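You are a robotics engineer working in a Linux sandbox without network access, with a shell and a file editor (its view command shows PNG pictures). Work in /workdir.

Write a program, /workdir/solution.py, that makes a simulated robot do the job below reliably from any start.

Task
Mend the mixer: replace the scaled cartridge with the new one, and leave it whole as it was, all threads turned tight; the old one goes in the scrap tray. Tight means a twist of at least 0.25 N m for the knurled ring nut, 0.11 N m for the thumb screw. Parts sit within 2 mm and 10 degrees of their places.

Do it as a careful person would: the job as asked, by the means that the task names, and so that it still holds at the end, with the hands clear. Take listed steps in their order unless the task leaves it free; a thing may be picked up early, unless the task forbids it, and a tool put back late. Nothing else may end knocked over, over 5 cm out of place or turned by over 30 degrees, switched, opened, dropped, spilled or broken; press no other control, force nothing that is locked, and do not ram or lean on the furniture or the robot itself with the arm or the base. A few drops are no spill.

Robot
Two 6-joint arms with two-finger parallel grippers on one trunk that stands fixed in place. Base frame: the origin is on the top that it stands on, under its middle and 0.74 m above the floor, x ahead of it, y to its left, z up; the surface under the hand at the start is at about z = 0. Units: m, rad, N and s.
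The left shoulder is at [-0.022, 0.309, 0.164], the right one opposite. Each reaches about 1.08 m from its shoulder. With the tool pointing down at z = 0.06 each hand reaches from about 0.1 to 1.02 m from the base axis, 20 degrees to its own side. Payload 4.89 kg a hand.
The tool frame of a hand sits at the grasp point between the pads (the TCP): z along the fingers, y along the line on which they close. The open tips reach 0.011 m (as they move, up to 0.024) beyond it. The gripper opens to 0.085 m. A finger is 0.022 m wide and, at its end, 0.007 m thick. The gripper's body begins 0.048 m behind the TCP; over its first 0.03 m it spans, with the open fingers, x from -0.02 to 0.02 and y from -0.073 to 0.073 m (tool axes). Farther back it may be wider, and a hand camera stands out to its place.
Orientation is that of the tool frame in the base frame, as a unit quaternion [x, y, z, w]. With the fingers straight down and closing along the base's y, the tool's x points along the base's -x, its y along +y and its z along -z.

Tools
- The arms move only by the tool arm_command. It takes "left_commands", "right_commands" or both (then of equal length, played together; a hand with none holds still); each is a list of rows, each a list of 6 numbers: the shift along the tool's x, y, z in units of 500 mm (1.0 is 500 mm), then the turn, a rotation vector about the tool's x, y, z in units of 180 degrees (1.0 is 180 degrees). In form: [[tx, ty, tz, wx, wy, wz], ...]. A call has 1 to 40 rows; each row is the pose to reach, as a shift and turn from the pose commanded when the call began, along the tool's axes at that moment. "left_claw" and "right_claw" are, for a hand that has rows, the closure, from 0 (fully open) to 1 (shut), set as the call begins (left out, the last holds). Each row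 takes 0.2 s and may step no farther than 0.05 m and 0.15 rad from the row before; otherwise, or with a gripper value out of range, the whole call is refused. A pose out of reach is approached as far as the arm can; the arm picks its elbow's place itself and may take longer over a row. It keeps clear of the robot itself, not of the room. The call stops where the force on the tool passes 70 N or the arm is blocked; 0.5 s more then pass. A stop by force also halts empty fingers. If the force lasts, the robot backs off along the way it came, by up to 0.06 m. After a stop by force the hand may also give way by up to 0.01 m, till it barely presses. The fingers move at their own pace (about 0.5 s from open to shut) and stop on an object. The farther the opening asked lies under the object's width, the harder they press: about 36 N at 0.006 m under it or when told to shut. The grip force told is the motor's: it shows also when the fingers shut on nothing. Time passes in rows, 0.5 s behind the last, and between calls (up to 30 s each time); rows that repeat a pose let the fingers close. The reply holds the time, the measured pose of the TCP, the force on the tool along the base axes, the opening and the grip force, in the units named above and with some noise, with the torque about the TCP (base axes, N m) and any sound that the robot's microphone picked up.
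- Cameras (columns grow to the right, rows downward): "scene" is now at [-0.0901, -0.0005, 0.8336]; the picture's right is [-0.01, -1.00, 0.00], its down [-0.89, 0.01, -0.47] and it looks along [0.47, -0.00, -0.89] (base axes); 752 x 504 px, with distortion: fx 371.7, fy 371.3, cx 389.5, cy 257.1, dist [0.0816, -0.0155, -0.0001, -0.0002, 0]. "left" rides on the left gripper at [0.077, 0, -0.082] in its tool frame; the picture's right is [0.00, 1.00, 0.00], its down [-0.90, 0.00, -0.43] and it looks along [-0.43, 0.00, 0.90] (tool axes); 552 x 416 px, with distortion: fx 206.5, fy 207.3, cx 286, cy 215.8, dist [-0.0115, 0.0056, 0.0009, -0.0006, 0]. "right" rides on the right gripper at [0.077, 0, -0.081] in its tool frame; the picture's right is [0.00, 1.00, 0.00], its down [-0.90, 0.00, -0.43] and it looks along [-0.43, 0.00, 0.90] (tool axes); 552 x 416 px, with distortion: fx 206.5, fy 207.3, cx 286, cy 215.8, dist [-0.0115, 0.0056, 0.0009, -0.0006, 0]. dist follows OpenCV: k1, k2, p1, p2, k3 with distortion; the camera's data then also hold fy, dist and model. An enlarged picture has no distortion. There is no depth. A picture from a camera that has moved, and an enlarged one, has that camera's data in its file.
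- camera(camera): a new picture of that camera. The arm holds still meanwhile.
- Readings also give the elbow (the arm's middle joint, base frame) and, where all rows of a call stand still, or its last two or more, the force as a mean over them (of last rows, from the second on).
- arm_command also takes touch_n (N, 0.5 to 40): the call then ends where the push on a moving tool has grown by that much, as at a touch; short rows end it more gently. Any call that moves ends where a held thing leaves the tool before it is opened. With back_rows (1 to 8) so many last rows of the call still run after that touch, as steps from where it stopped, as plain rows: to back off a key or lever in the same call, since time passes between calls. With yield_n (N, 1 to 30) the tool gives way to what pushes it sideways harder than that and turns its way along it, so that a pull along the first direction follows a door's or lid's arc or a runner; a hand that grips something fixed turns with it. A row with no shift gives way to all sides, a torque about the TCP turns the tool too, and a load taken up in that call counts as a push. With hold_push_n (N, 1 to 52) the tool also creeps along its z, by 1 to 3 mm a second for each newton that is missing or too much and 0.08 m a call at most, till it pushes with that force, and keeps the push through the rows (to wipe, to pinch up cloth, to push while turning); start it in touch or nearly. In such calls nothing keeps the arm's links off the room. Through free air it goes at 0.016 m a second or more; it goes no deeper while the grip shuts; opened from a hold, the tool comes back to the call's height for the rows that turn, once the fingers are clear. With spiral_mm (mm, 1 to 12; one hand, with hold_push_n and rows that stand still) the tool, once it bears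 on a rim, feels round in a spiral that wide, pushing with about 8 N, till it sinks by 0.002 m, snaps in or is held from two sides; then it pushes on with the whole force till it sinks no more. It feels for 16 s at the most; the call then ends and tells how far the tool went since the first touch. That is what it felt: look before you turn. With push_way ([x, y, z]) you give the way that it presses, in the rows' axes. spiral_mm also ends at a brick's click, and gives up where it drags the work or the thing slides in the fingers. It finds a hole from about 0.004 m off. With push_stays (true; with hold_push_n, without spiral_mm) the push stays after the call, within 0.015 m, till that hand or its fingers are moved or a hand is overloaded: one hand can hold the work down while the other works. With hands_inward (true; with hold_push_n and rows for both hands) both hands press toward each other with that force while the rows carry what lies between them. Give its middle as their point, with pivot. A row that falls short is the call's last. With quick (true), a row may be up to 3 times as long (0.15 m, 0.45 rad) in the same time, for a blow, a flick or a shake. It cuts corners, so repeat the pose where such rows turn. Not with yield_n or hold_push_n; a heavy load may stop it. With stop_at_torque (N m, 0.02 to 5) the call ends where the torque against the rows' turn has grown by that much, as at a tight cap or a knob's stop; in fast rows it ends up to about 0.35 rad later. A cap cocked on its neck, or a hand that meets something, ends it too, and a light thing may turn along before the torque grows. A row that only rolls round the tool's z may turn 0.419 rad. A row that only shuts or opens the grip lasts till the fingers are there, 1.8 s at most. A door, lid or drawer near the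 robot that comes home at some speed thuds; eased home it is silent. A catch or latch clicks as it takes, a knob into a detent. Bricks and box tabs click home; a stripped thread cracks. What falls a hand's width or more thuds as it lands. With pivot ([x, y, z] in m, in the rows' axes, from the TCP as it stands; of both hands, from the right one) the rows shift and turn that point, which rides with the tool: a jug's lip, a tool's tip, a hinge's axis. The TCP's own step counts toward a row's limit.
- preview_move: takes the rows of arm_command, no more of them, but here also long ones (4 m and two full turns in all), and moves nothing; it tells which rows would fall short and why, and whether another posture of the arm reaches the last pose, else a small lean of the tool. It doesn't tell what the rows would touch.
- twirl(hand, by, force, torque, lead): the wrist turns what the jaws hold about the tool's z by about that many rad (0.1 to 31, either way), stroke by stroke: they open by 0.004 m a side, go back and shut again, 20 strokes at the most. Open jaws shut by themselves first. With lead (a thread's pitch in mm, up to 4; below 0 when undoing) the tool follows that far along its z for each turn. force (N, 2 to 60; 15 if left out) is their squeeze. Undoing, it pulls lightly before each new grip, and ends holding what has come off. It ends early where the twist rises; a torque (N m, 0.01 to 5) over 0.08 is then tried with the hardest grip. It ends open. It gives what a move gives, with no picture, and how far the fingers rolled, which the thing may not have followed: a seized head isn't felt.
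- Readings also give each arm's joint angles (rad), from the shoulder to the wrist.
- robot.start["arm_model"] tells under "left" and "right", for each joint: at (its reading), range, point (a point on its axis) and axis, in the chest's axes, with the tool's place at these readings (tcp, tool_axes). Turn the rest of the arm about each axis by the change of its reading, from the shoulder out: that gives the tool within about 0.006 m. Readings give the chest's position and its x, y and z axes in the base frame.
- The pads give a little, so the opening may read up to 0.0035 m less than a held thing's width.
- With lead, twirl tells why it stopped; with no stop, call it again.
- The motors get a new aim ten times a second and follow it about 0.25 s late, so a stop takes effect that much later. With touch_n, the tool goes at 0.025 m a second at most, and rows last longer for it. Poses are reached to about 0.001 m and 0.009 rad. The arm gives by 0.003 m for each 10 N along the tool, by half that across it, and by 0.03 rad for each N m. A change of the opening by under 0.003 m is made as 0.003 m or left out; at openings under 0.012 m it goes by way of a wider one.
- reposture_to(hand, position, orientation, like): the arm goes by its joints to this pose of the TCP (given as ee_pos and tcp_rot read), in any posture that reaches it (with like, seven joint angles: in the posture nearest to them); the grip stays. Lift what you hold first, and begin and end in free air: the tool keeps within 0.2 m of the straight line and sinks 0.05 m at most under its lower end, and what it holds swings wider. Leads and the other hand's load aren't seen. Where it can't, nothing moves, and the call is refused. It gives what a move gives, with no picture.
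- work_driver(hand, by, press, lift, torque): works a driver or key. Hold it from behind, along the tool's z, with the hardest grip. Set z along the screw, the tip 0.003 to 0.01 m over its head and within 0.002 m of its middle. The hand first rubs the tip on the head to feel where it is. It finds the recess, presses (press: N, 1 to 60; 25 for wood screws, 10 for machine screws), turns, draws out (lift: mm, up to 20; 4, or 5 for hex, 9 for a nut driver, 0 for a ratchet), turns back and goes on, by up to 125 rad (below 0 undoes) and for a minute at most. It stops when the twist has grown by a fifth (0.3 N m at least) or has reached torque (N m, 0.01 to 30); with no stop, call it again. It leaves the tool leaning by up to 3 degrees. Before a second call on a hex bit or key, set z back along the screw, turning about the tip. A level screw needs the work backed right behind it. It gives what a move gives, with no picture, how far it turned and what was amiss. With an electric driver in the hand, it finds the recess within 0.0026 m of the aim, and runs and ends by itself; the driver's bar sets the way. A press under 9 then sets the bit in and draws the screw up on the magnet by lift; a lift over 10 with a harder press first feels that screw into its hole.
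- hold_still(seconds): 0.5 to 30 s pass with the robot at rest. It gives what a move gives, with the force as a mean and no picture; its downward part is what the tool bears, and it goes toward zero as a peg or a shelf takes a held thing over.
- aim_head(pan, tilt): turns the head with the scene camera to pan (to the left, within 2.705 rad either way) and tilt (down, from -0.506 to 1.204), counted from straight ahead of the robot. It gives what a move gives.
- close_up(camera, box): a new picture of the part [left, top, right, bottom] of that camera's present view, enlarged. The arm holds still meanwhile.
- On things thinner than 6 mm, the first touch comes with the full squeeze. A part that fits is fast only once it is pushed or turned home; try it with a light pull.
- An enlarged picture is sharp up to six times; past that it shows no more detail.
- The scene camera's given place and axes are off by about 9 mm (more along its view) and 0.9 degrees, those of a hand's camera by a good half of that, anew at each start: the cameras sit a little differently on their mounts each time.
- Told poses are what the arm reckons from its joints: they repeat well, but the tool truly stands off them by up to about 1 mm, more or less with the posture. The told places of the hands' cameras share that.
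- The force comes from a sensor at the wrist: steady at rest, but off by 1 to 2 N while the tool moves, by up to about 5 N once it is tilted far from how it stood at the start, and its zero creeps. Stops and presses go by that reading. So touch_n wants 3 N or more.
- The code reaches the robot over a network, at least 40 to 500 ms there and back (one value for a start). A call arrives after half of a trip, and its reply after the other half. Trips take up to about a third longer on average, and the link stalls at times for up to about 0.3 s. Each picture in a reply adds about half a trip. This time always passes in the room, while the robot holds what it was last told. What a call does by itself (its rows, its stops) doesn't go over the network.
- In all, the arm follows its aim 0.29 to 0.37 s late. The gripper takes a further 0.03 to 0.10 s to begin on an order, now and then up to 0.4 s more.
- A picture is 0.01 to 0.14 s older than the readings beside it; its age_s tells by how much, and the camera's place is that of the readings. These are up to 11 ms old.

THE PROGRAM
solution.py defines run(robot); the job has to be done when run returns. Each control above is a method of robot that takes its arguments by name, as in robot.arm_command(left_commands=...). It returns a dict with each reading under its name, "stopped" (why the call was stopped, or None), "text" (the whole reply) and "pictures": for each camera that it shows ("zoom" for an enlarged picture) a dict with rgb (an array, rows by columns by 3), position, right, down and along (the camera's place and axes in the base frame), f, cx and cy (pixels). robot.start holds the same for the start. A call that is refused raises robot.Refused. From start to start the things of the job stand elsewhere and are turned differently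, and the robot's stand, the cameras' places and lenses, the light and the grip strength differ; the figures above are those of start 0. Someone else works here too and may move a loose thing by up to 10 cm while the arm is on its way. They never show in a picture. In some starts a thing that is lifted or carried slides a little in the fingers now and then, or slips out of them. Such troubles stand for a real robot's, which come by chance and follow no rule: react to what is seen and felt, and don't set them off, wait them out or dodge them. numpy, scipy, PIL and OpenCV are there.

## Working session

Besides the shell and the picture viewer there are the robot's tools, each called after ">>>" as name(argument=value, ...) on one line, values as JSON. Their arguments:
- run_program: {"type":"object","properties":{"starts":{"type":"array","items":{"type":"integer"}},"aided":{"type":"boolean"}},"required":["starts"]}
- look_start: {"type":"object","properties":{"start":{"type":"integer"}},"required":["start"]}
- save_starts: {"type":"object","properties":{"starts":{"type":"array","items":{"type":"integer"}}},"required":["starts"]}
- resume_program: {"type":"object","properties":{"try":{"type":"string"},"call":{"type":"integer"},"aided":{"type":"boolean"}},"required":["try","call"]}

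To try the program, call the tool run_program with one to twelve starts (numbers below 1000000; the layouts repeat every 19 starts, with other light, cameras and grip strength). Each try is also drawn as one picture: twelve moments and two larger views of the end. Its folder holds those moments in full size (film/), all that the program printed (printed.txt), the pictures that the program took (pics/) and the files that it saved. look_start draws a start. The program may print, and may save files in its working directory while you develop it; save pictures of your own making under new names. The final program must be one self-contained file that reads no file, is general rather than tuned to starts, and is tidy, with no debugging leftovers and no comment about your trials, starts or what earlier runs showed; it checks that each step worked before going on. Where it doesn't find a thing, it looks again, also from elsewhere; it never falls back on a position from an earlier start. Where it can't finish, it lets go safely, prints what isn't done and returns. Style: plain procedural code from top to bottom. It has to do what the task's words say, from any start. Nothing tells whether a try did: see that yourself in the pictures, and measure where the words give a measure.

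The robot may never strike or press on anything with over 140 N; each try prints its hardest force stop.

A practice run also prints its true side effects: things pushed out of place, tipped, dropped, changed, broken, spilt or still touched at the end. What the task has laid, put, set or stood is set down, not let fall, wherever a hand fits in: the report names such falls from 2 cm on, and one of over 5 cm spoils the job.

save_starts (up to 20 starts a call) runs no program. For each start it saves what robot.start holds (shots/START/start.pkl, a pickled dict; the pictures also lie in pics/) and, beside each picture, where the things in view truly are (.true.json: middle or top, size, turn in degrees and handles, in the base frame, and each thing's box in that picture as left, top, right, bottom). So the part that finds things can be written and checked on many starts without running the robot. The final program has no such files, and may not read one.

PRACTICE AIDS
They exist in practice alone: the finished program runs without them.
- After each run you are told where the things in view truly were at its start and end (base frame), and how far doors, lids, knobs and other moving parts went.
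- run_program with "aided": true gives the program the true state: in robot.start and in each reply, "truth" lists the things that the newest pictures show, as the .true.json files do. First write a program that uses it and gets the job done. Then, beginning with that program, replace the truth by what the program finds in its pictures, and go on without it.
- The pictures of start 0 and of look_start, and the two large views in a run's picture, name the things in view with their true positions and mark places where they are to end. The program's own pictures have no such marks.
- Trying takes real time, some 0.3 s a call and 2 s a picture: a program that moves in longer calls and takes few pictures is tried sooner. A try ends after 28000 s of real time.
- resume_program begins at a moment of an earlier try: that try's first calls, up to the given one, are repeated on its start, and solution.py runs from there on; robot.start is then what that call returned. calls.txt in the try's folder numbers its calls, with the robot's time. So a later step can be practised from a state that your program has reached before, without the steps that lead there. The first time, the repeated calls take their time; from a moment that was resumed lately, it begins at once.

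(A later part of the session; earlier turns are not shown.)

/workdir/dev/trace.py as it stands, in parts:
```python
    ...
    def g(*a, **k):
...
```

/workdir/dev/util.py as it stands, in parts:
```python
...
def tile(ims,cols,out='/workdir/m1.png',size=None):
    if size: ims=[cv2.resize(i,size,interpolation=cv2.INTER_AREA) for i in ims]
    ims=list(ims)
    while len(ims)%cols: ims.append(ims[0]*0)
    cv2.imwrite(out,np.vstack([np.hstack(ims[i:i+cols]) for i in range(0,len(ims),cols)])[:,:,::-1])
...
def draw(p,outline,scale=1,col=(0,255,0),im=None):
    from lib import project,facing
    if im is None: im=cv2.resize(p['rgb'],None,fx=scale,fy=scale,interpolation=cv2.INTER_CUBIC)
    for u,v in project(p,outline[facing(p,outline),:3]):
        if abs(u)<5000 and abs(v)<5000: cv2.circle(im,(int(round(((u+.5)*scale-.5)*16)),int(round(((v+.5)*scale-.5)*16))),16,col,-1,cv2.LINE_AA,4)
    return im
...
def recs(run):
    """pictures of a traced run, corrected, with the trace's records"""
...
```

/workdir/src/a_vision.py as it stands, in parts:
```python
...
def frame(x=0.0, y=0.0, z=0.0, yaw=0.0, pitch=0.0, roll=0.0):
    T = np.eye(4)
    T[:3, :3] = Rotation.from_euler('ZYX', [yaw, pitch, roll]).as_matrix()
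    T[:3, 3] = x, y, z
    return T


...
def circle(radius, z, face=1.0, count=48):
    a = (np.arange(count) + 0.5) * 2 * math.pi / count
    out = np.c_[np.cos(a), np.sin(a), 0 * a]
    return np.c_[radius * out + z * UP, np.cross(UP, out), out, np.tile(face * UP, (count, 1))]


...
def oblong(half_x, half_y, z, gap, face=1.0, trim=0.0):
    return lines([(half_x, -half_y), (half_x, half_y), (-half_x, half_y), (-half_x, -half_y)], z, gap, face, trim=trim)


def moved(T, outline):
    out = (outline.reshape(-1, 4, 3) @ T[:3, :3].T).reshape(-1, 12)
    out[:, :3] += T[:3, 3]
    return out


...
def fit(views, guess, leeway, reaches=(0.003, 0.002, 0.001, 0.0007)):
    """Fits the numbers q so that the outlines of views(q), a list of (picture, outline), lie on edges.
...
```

View /workdir/m1.png

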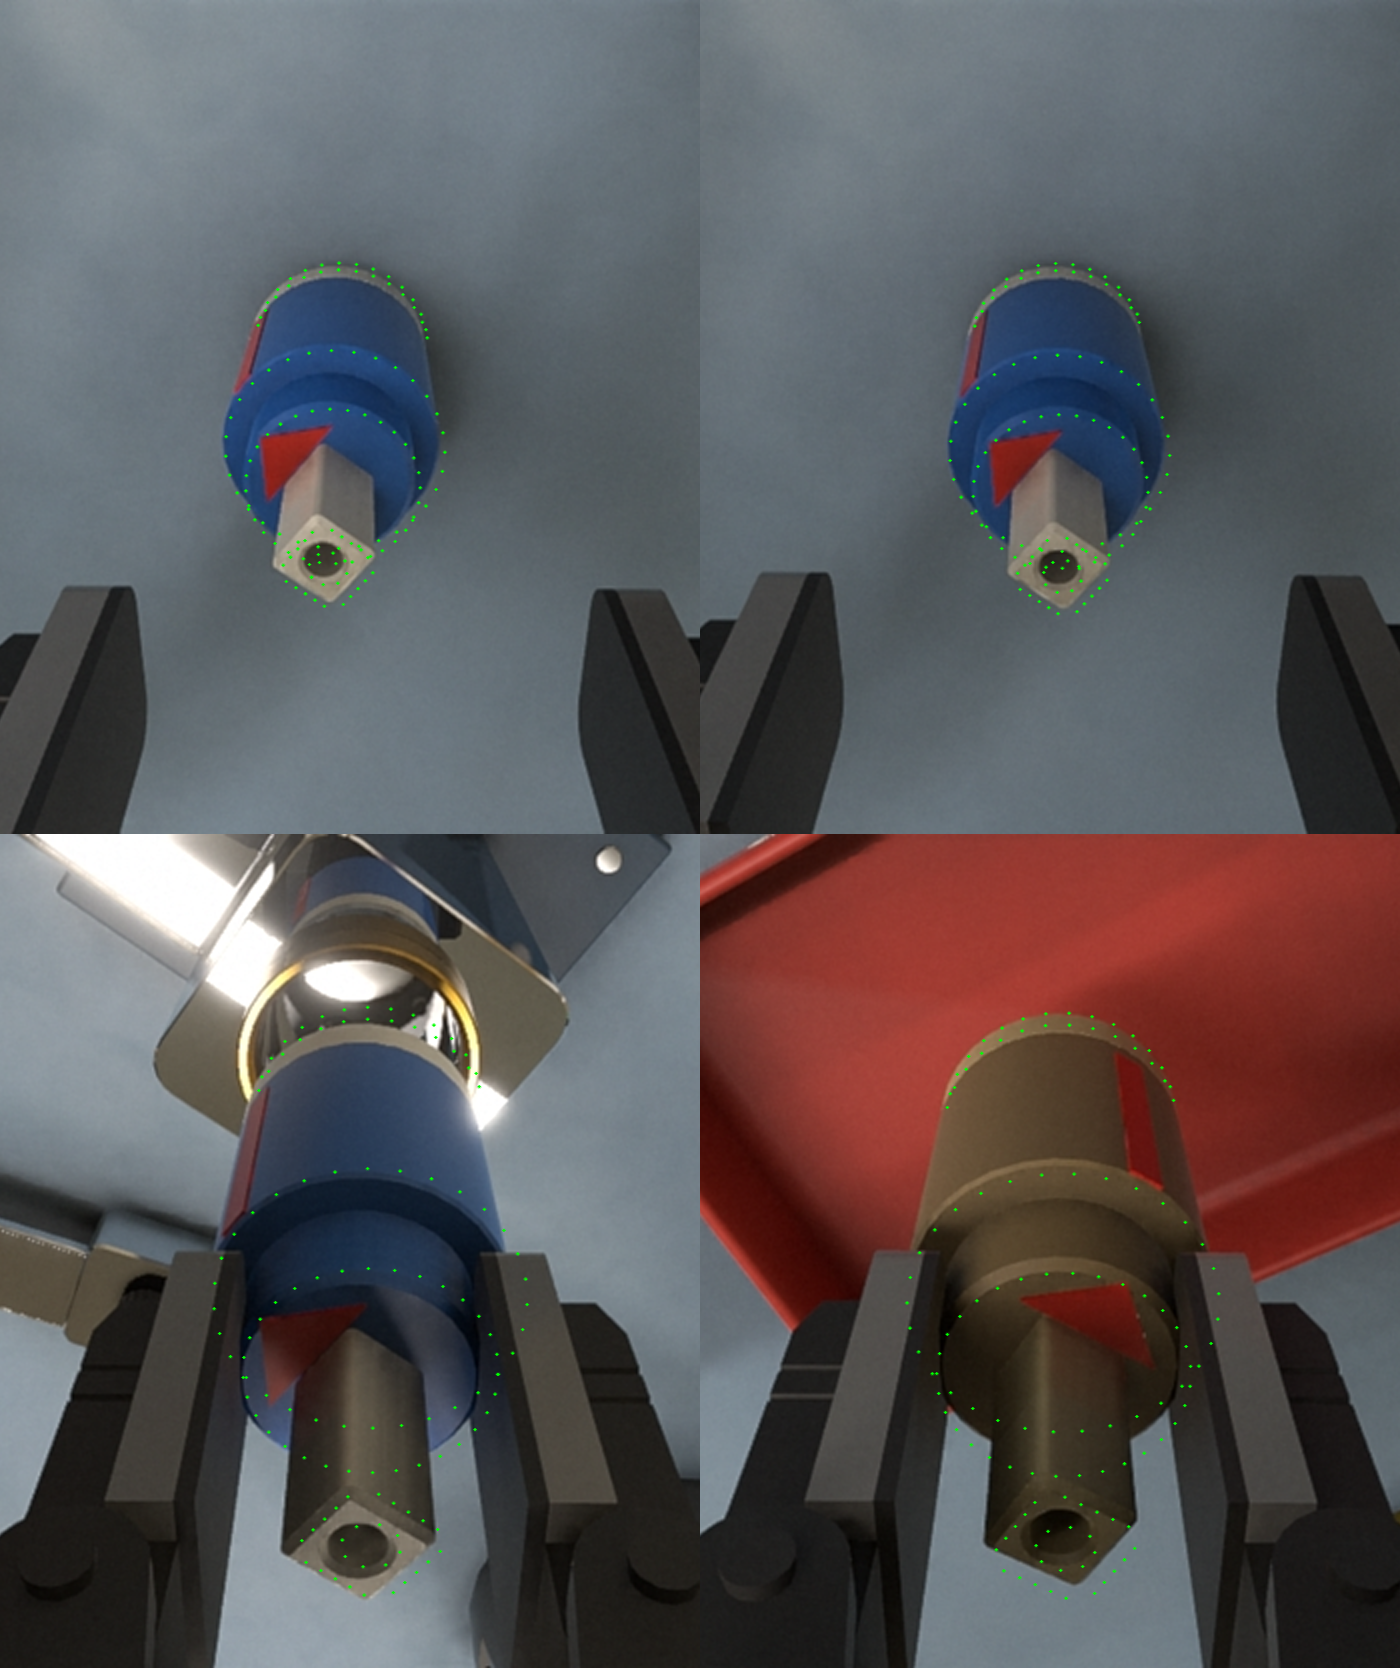

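```bash
cd /workdir && cat > t6.py <<'EOF'
import sys,time; sys.path.insert(0,'dev')
from util import *; from lib import *
np.set_printoptions(precision=2,suppress=True,linewidth=160)
D={r['n']:r for r in recs('024')}
def lin(model,g0):
    m0=model(g0); N=len(g0); J=np.array([(model(g0+1e-7*np.eye(N)[i])-m0)/1e-7 for i in range(N)]); return lambda g:m0+np.tensordot(g-g0,J,1)
def cart(g):
    return np.vstack([oblong(g[0],g[0],0.084,0.0015,trim=0.001),circle(g[1],0.084,count=12),circle(g[2],g[3],count=32),circle(g[4],g[5],count=32),circle(g[6],g[7],-1,32),circle(g[8],0,-1,32)])
g0=np.array([0.00471,0.0028,0.0126,0.0615,0.0172,0.0485,0.0175,0.008,0.0175]); M=lin(cart,g0)
Ts=[frame(0.2319,-0.3013,0,math.radians(174))]*2+[D[n]['tools']['left']@D[n]['held']['grasp'] for n in (122,107)]
Ts[2]=Ts[2]@frame(yaw=-0.03)
ps=[D[n]['pic'] for n in (113,116,122,107)]
V=lambda q:[(p,moved(frame(*q[9+3*k:11+3*k])@T@frame(yaw=q[11+3*k]),M(q[:9]))) for k,p,T in zip((0,0,1,2),ps,Ts)]
q,sh=fit(V,np.r_[g0,[0]*9],[0.001]*9+[0.0005,0.0005,0.05]*3,(0.0015,0.001,0.001,0.0007,0.0005,0.0005)); print(q*1000,sh)
ims=[draw(p,e,2)[150:,300:800] for p,e in V(q)]
for n,name,model,g0 in ((69,'shroud',lambda g:np.vstack([circle(g[0],0.021),circle(g[1],0.021,count=32),circle(g[2],0,-1)]),[0.0285,0.0138,0.029]),(96,'nut',lambda g:np.vstack([circle(g[0],0.013),circle(g[1],0.013,count=32),circle(g[2],0,-1)]),[0.0248,0.0135,0.0252])):
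    g0=np.array(g0); M=lin(model,g0); T=D[n]['tools']['left']@D[n]['held']['grasp']; print(D[n]['held']['grasp'][:3,3]*1000)
    if name=='nut': T=frame(z=-0.0005)@T
    V=lambda q:[(D[n]['pic'],moved(frame(*q[3:5])@T,M(q[:3])))]
    q,sh=fit(V,np.r_[g0,0,0],[0.001]*5,(0.0015,0.001,0.0007,0.0005)); print(name,q*1000,sh)
    ims+=[draw(p,e,2)[150:,300:800] for p,e in V(q)]
tile(ims,3)
EOF
python3 t6.py
```

```text
[ 4.93  2.5  12.68 61.6  17.04 49.42 17.45  8.08 17.03 -0.16  0.21  0.52 -0.67  0.05 -0.05  0.16  0.08  0.68] 0.7196039307830252
[ 0.16  0.   25.5 ]
shroud [28.08 13.91 28.55 -0.56  0.67] 0.8680228630105146
[-0.19  0.   22.8 ]
nut [24.39 13.65 24.54 -1.71  0.95] 0.9660534111112163
```

View /workdir/m1.png

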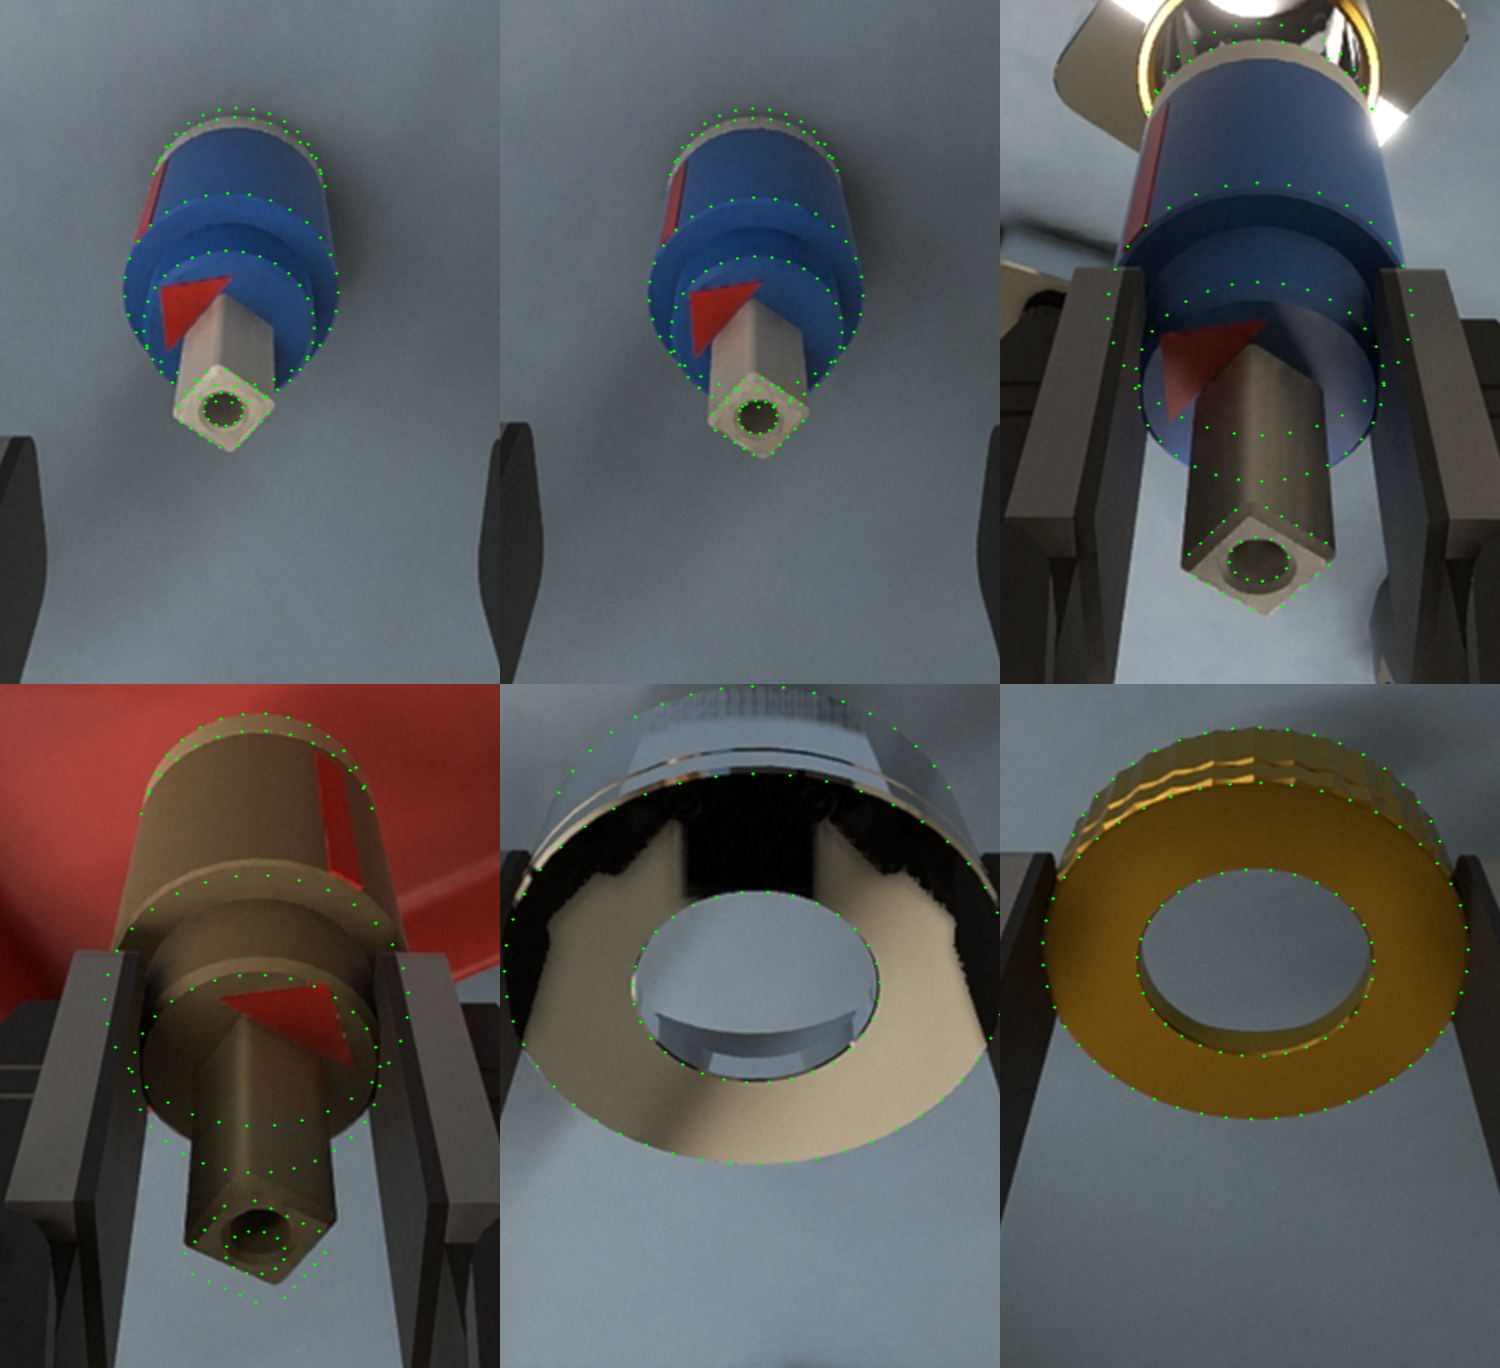

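```bash
cd /workdir && ls && ls runs dev src && cat dev/build.sh && cat src/a_vision.py src/b_things.py
```

```text
__pycache__
dev
lib.py
m1.png
m2.png
pics
runs
shots
solution.py
src
start0
t1.py
t2.py
t3.py
t4.py
t5.py
t6.py
dev:
base.py
build.sh
e1.py
e10.py
e11.py
e12.py
e13.py
e14.py
e2.py
e3.py
e4.py
e5.py
e6.py
e7.py
e8.py
e9.py
lib.sh
mk.sh
mont.py
trace.py
util.py
z.sh

runs:
002_start0
003_start0
004_start0
005_start0
006_start0
007_start0
008_start0
009_start0
010_start0
011_start0
012_start0
013_start0
014_start0
015_start0
016_start0
017_start0
018_start0
019_start0
020_start0
021_start0
022_start0
023_start0
023_start2
023_start7
024_start0

src:
a_vision.py
b_things.py
c_motion.py
d_finding.py
e_job.py
#!/bin/bash
cd /workdir; cat src/[a-e]_*.py > lib.py; cat lib.py "$@" > solution.py; python3 -m py_compile solution.py; wc -l lib.py
import math

import cv2
import numpy as np
from scipy.ndimage import map_coordinates
from scipy.spatial.transform import Rotation

UP = np.array([0.0, 0.0, 1.0])
FLIP = np.diag([-1.0, 1.0, -1.0, 1.0])

state = {}  # the robot, its last reading, its cameras' mounts and what it holds
where = {}  # the frames of the things that are not in a hand


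class Setback(Exception):
    """A step did not work."""


# ---------------------------------------------------------------- frames

def frame(x=0.0, y=0.0, z=0.0, yaw=0.0, pitch=0.0, roll=0.0):
    T = np.eye(4)
    T[:3, :3] = Rotation.from_euler('ZYX', [yaw, pitch, roll]).as_matrix()
    T[:3, 3] = x, y, z
    return T


def carry(T, points):
    return np.asarray(points, float) @ T[:3, :3].T + T[:3, 3]


def yaw_of(T):
    return math.atan2(-T[0, 1], T[1, 1])


def near(angle, to, period=2 * math.pi):
    """The equivalent of an angle that lies nearest to another."""
    return angle + period * round((to - angle) / period)


# ---------------------------------------------------------------- outlines
# An outline has one row for each edge point: place, tangent, and the normals of the two faces that meet there.

def circle(radius, z, face=1.0, count=48):
    a = (np.arange(count) + 0.5) * 2 * math.pi / count
    out = np.c_[np.cos(a), np.sin(a), 0 * a]
    return np.c_[radius * out + z * UP, np.cross(UP, out), out, np.tile(face * UP, (count, 1))]


def lines(corners, z, gap, face=1.0, closed=True, trim=0.0):
    corners = np.c_[corners, np.full(len(corners), z)]
    rows = []
    for a, b in list(zip(corners, np.roll(corners, -1, 0)))[:len(corners) - (not closed)]:
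        length = np.linalg.norm(b - a)
        along = (b - a) / length
        count = max(2, int((length - 2 * trim) / gap + 0.37))
        for s in trim + (np.arange(count) + 0.5) / count * (length - 2 * trim):
            rows.append(np.r_[a + s * along, along, np.cross(along, UP), face * UP])
    return np.array(rows)


def oblong(half_x, half_y, z, gap, face=1.0, trim=0.0):
    return lines([(half_x, -half_y), (half_x, half_y), (-half_x, half_y), (-half_x, -half_y)], z, gap, face, trim=trim)


def moved(T, outline):
    out = (outline.reshape(-1, 4, 3) @ T[:3, :3].T).reshape(-1, 12)
    out[:, :3] += T[:3, 3]
    return out


def facing(pic, outline):
    """Which edge points border a face that is turned to the camera."""
    view = pic['position'] - outline[:, :3]
    return np.maximum((view * outline[:, 6:9]).sum(1), (view * outline[:, 9:12]).sum(1)) > 0


# ---------------------------------------------------------------- pictures

def camera_frame(pic):
    T = np.eye(4)
    T[:3] = np.c_[pic['right'], pic['down'], pic['along'], pic['position']]
    return T


def corrected(pic, fix):
    """The picture with its camera shifted and turned by fix, given along the camera's own axes."""
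    T = camera_frame(pic)
    axes = T[:3, :3] @ Rotation.from_rotvec(fix[3:]).as_matrix()
    return dict(pic, position=T[:3, 3] + T[:3, :3] @ fix[:3], right=axes[:, 0], down=axes[:, 1], along=axes[:, 2])


def project(pic, points):
    d = np.asarray(points, float) - pic['position']
    depth = np.maximum(d @ pic['along'], 1e-3)
    x, y = d @ pic['right'] / depth, d @ pic['down'] / depth
    if 'dist' in pic:
        k1, k2, p1, p2, k3 = pic['dist']
        r2 = np.minimum(x * x + y * y, 4.0)
        gain = 1 + r2 * (k1 + r2 * (k2 + r2 * k3))
        x, y = x * gain + 2 * p1 * x * y + p2 * (r2 + 2 * x * x), y * gain + p1 * (r2 + 2 * y * y) + 2 * p2 * x * y
    return np.stack([pic['cx'] + pic['f'] * x, pic['cy'] + pic.get('fy', pic['f']) * y], -1)


def pixel_size(pic, points):
    return np.maximum((np.asarray(points) - pic['position']) @ pic['along'], 1e-3) / pic['f']


def tones(pic, blur):
    """The picture's logarithm, so that edges count alike in light and in shade."""
    return cv2.GaussianBlur(np.log(pic['rgb'].astype(np.float32) + 25), (0, 0), blur)


def normals(pic, outline):
    pixels = project(pic, outline[..., :3])
    along = project(pic, outline[..., :3] + 1e-4 * outline[..., 3:6]) - pixels
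    along /= np.linalg.norm(along, axis=-1, keepdims=True) + 1e-12
    return pixels, np.stack([along[..., 1], -along[..., 0]], -1)


def inside(pic, pixels, margin=2):
    rows, columns = pic['rgb'].shape[:2]
    return (pixels[..., 0] > margin) & (pixels[..., 0] < columns - 1 - margin) & (pixels[..., 1] > margin) & (pixels[..., 1] < rows - 1 - margin)


def pick_pixels(image, pixels):
    u = np.clip(np.rint(pixels[..., 0]), 0, image.shape[1] - 1).astype(int)
    v = np.clip(np.rint(pixels[..., 1]), 0, image.shape[0] - 1).astype(int)
    return image[v, u]


def edge_field(pic, spread):
    """Edge directions as doubled angles, of length near 1 on a clear edge, spread over so many pixels."""
    image = tones(pic, max(0.7, 0.3 * spread))
    slope = cv2.Sobel(image, cv2.CV_32F, 1, 0) / 8 + 1j * cv2.Sobel(image, cv2.CV_32F, 0, 1) / 8
    power, doubled = (abs(slope) ** 2).sum(2), (slope ** 2).sum(2)
    doubled /= power + (0.045 / max(1.0, 0.4 * spread)) ** 2
    return cv2.GaussianBlur(doubled.real, (0, 0), 0.5 * spread) + 1j * cv2.GaussianBlur(doubled.imag, (0, 0), 0.5 * spread)


def sweep(pic, outline, poses, places, step, count=1, apart=0.02):
    """The best matches (score, frame) of an outline in any of these poses, shifted to any of these places."""
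    places = np.c_[places, np.zeros(len(places))]
    field = edge_field(pic, max(1.0, step / np.median(pixel_size(pic, places + poses[0][:3, 3]))))
    scores = np.zeros((len(poses), len(places)))
    for i, T in enumerate(poses):
        edges = moved(T, outline)
        for first in range(0, len(places), 2000):
            rows = np.repeat(edges[None], len(places[first:first + 2000]), 0)
            rows[..., :3] += places[first:first + 2000, None]
            view = pic['position'] - rows[..., :3]
            shown = np.maximum((view * rows[..., 6:9]).sum(-1), (view * rows[..., 9:12]).sum(-1)) > 0
            pixels, across = normals(pic, rows)
            match = (pick_pixels(field, pixels) * (across[..., 0] - 1j * across[..., 1]) ** 2).real
            scores[i, first:first + 2000] = (match * shown * inside(pic, pixels)).sum(1) / np.maximum(shown.sum(1), 1)
    best = []
    for _ in range(count):
        i, j = np.unravel_index(np.argmax(scores), scores.shape)
        best.append((scores[i, j], frame(*places[j]) @ poses[i]))
        scores[:, np.linalg.norm(places - places[j], axis=1) < apart] = -1
    return best


def grid(middle, half, step):
    side = np.arange(-round(half / step), round(half / step) + 1) * step
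    return np.stack(np.meshgrid(side, side), -1).reshape(-1, 2) + np.asarray(middle)[:2]


def search(pic, outline, z, places, step, yaws):
    """The best match (score, frame) of an upright outline: a rough sweep, then a fine one round its best few."""
    turns = (yaws[1] - yaws[0]) * np.linspace(-0.6, 0.6, 5) if len(yaws) > 1 else [0]
    rough = sweep(pic, outline[::2], [frame(z=z, yaw=yaw) for yaw in yaws], places, step, 5, 3 * step)
    fine = [sweep(pic, outline, [frame(z=z, yaw=yaw_of(T) + turn) for turn in turns], grid(T[:2, 3], step, step / 3), step / 3)[0] for _, T in rough]
    return max(fine, key=lambda match: match[0])


def coloured(pic, colour):
    """Which pixels have a colour, told by comparing them with the table as that camera shows it."""
    r, g, b = ((cv2.GaussianBlur(pic['rgb'].astype(np.float32), (0, 0), 0.8) + 4) / pic['table']).transpose(2, 0, 1)
    return {'red': (r > 2 * g) & (r > 2 * b), 'blue': (b > 1.5 * r) & (b > 1.18 * g) & (b > 0.25), 'brass': (r > 2.9 * b) & (g > 1.8 * b) & (r > 1.2 * g),
            'table': (abs(b / r - 1) < 0.17) & (abs(g / r - 1) < 0.12) & (g > 0.55)}[colour]


def edges_near(pic, image, outline, reach):
    """For each edge point, the likeliest edge within reach across it: its pixel, the way across and its clearness."""
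    pixels, across = normals(pic, outline)
    span = np.maximum(reach / pixel_size(pic, outline[:, :3]), 1.5)
    steps = np.linspace(-1.25, 1.25, 41)
    along = np.c_[-across[:, 1], across[:, 0]] * np.clip(0.0005 / pixel_size(pic, outline[:, :3]), 0.7, 3)[:, None]
    probes = pixels[:, None] + steps[None, :, None] * span[:, None, None] * across[:, None]
    profile = sum(np.stack([map_coordinates(image[..., c], (probes + k * along[:, None])[..., ::-1].transpose(2, 0, 1), order=1, mode='nearest')
                            for c in range(3)], -1) for k in (-1, 0, 1)) / 3
    slope = np.linalg.norm(np.gradient(profile, axis=1), axis=-1) / (span[:, None] * (steps[1] - steps[0]))
    peak = (slope[:, 1:-1] >= slope[:, :-2]) & (slope[:, 1:-1] > slope[:, 2:])
    clear = slope ** 2 / (slope ** 2 + 0.04 ** 2)
    at = np.argmax(peak * (np.sqrt(slope) * clear * np.exp(-0.5 * (steps / 0.7) ** 2))[:, 1:-1], 1) + 1
    k = np.arange(len(at))
    a, b, c = slope[k, at - 1], slope[k, at], slope[k, at + 1]
    offset = (steps[at] + (steps[1] - steps[0]) * np.clip(0.5 * (a - c) / np.minimum(a - 2 * b + c, -1e-9), -0.5, 0.5)) * span
    return pixels + offset[:, None] * across, across, clear[k, at] * peak[k, at - 1] * inside(pic, pixels)


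def fit(views, guess, leeway, reaches=(0.003, 0.002, 0.001, 0.0007)):
    """Fits the numbers q so that the outlines of views(q), a list of (picture, outline), lie on edges.

    Returns q and the share of the outlines that was found.
    """
    guess, leeway = np.asarray(guess, float), np.asarray(leeway, float)
    images = [tones(pic, 1.0) for pic, _ in views(guess)]
    free, unit = np.zeros(len(guess)), np.eye(len(guess))

    def gaps(free):
        return np.concatenate([((project(pic, edges[shown, :3]) - pixels) * across).sum(1) * pixel_size(pic, edges[shown, :3])
                               for (pic, edges), (shown, pixels, across, _) in zip(views(guess + free * leeway), found)])

    for reach in reaches:
        found = []
        for (pic, edges), image in zip(views(guess + free * leeway), images):
            shown = facing(pic, edges) & inside(pic, project(pic, edges[:, :3]))
            found.append((shown, *edges_near(pic, image, edges[shown], reach)))
        clear, gap, step = np.concatenate([entry[3] for entry in found]), gaps(free), 0 * free
        slopes = np.stack([(gaps(free + 0.01 * way) - gap) / 0.01 for way in unit], 1)
        for _ in range(8):
            weighted = slopes.T * clear / (1 + ((gap + slopes @ step) / (0.4 * reach)) ** 2) / 0.0008 ** 2
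            step = np.linalg.solve(weighted @ slopes + unit, -weighted @ gap - free)
        free = free + step
    last = views(guess + free * leeway)
    tolerance = max(0.0005, 0.7 * np.median(pixel_size(last[0][0], last[0][1][:, :3])))
    return guess + free * leeway, (clear * (abs(gaps(free)) < tolerance)).sum() / sum(facing(*view).sum() for view in last)


# ---------------------------------------------------------------- the things of the job
# A thing's frame lies at its foot, on its axis, with x along the spout, the blade or the arrow.
# edges: its outline; blocks: boxes that hold it; seat: the height of its foot on the mixer;
# grasp: the height of the TCP over its foot; width and opening: the jaws on it and round it.

def block(x, y, z):
    return np.array([x, y, z], float).T


def column(half, low, high):
    return block((-half, half), (-half, half), (low, high))


def tongue(start, end, half, z, gap):
    return lines([(start, -half), (end, -half), (end, half), (start, half)], z, gap, closed=False, trim=0.003)


RIVETS = [moved(frame(x, y), circle(0.0035, 0.0125, count=8)) for x in (-0.056, 0.056) for y in (-0.046, 0.046)]
CARTRIDGE = {
    'edges': np.vstack([oblong(0.0049, 0.0049, 0.084, 0.0015, trim=0.001), circle(0.0025, 0.084, count=8), circle(0.013, 0.062, count=32),
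                        circle(0.0175, 0.05, count=32), circle(0.0175, 0.005, -1, 32), circle(0.0175, 0, -1, 32)]),
    'blocks': [column(0.0175, 0, 0.084)], 'turns': 1,
    'seat': 0.111, 'entry': 0.049, 'push': 15, 'grasp': 0.0775, 'width': 0.026, 'opening': 0.05}
THINGS = {
    'mixer': {
        'edges': np.vstack([oblong(0.07, 0.06, 0.01, 0.008, trim=0.004), *RIVETS, oblong(0.029, 0.029, 0.15, 0.008, trim=0.007),
                            tongue(0.034, 0.14, 0.022, 0.125, 0.01)]),
        'blocks': [block((-0.07, 0.07), (-0.06, 0.06), (0, 0.01)), column(0.03, 0, 0.15), column(0.021, 0.15, 0.16),
                   block((0, 0.142), (-0.023, 0.023), (0.085, 0.13))]},
    'leaflet': {
        'edges': moved(frame(-0.022, 0, 0.133, pitch=-1.055), oblong(0.1525, 0.21, 0, 0.02)),
        'blocks': [block((0.0125 * k - 0.097, 0.097), (-0.21, 0.21), (0, 0.0222 * (k + 1))) for k in range(12)]},
    'scrap tray': {
        'edges': oblong(0.075, 0.055, 0.032, 0.008, trim=0.006),
        'blocks': [block((-0.075, 0.075), (-0.055, 0.055), (0, 0.032))], 'turns': 36, 'colour': 'red'},
    'thumb screw': {
        'edges': circle(0.0103, 0.024, count=32),
        'blocks': [column(0.0105, 0.013, 0.024)], 'turns': 1,
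        'seat': 0.187, 'grasp': 0.0395, 'width': 0.0208, 'opening': 0.034, 'pitch': 0.0008, 'thread': 0.0032, 'drag': 0.06, 'twists': (0.2, 0.16, 0.13)},
    'lever': {
        'edges': np.vstack([oblong(0.0252, 0.021, 0.025, 0.004, trim=0.006), tongue(0.026, 0.1055, 0.017, 0.0205, 0.005)]),
        'blocks': [block((-0.026, 0.026), (-0.022, 0.022), (0, 0.025)), column(0.0105, 0.025, 0.04), block((0, 0.106), (-0.017, 0.017), (0.01, 0.023))],
        'turns': 36, 'seat': 0.175, 'entry': 0.021, 'push': 10, 'grasp': 0.026, 'width': 0.044, 'opening': 0.064},
    'shroud': {
        'edges': np.vstack([circle(0.0285, 0.021), circle(0.0138, 0.021, count=32), circle(0.029, 0, -1)]),
        'blocks': [column(0.029, 0, 0.021)], 'turns': 1,
        'seat': 0.15, 'entry': 0.015, 'push': 22, 'grasp': 0.0245, 'width': 0.058, 'opening': 0.076},
    'ring nut': {
        'edges': np.vstack([circle(0.0248, 0.013), circle(0.0135, 0.013, count=32), circle(0.0252, 0, -1)]),
        'blocks': [column(0.0255, 0, 0.013)], 'turns': 1, 'colour': 'brass',
        'seat': 0.152, 'entry': 0.013, 'push': 6, 'grasp': 0.0235, 'width': 0.0505, 'opening': 0.066,
        'pitch': 0.0015, 'thread': 0.0045, 'drag': 0.12, 'twists': (0.38, 0.33, 0.28)},
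    'old cartridge': CARTRIDGE,
    'new cartridge': dict(CARTRIDGE, colour='blue')}


def unhidden(pic, outline, T, blocks):
    """The edge points that none of these blocks, given in the frame T, hides from the camera."""
    points, eye = carry(np.linalg.inv(T), outline[:, :3]), carry(np.linalg.inv(T), pic['position'])
    free = np.ones(len(points), bool)
    for low, high in blocks:
        a, b = (low + 0.0015 - points) / (eye - points + 1e-9), (high - 0.0015 - points) / (eye - points + 1e-9)
        enter, leave = np.minimum(a, b).max(1), np.maximum(a, b).min(1)
        free &= (enter > leave) | (enter < 0)
    return free


def room(balls, without=()):
    """The least gap between any of these balls (x, y, z, radius) and the things on the table."""
    gaps = [1.0]
    for name in where.keys() - set(without):
        centres = carry(np.linalg.inv(where[name]), balls[:, :3])
        for low, high in THINGS[name]['blocks']:
            gaps.append((np.linalg.norm(np.maximum(np.maximum(low - centres, centres - high), 0), axis=1) - balls[:, 3]).min())
    return min(gaps)


def sole(name, T):
    """Small balls that cover the undersides of a part in the frame T."""
    points = [(x, y, low[2]) for low, high in THINGS[name]['blocks']
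              for x in np.linspace(low[0], high[0], 2 + int((high[0] - low[0]) / 0.02)) for y in np.linspace(low[1], high[1], 3)]
    return np.c_[carry(T, points), np.zeros(len(points))]


def seat(name):
    return where['mixer'] @ frame(z=THINGS[name]['seat'])


def on_mixer(name):
    return name in where and where[name][2, 3] > 0.1
```

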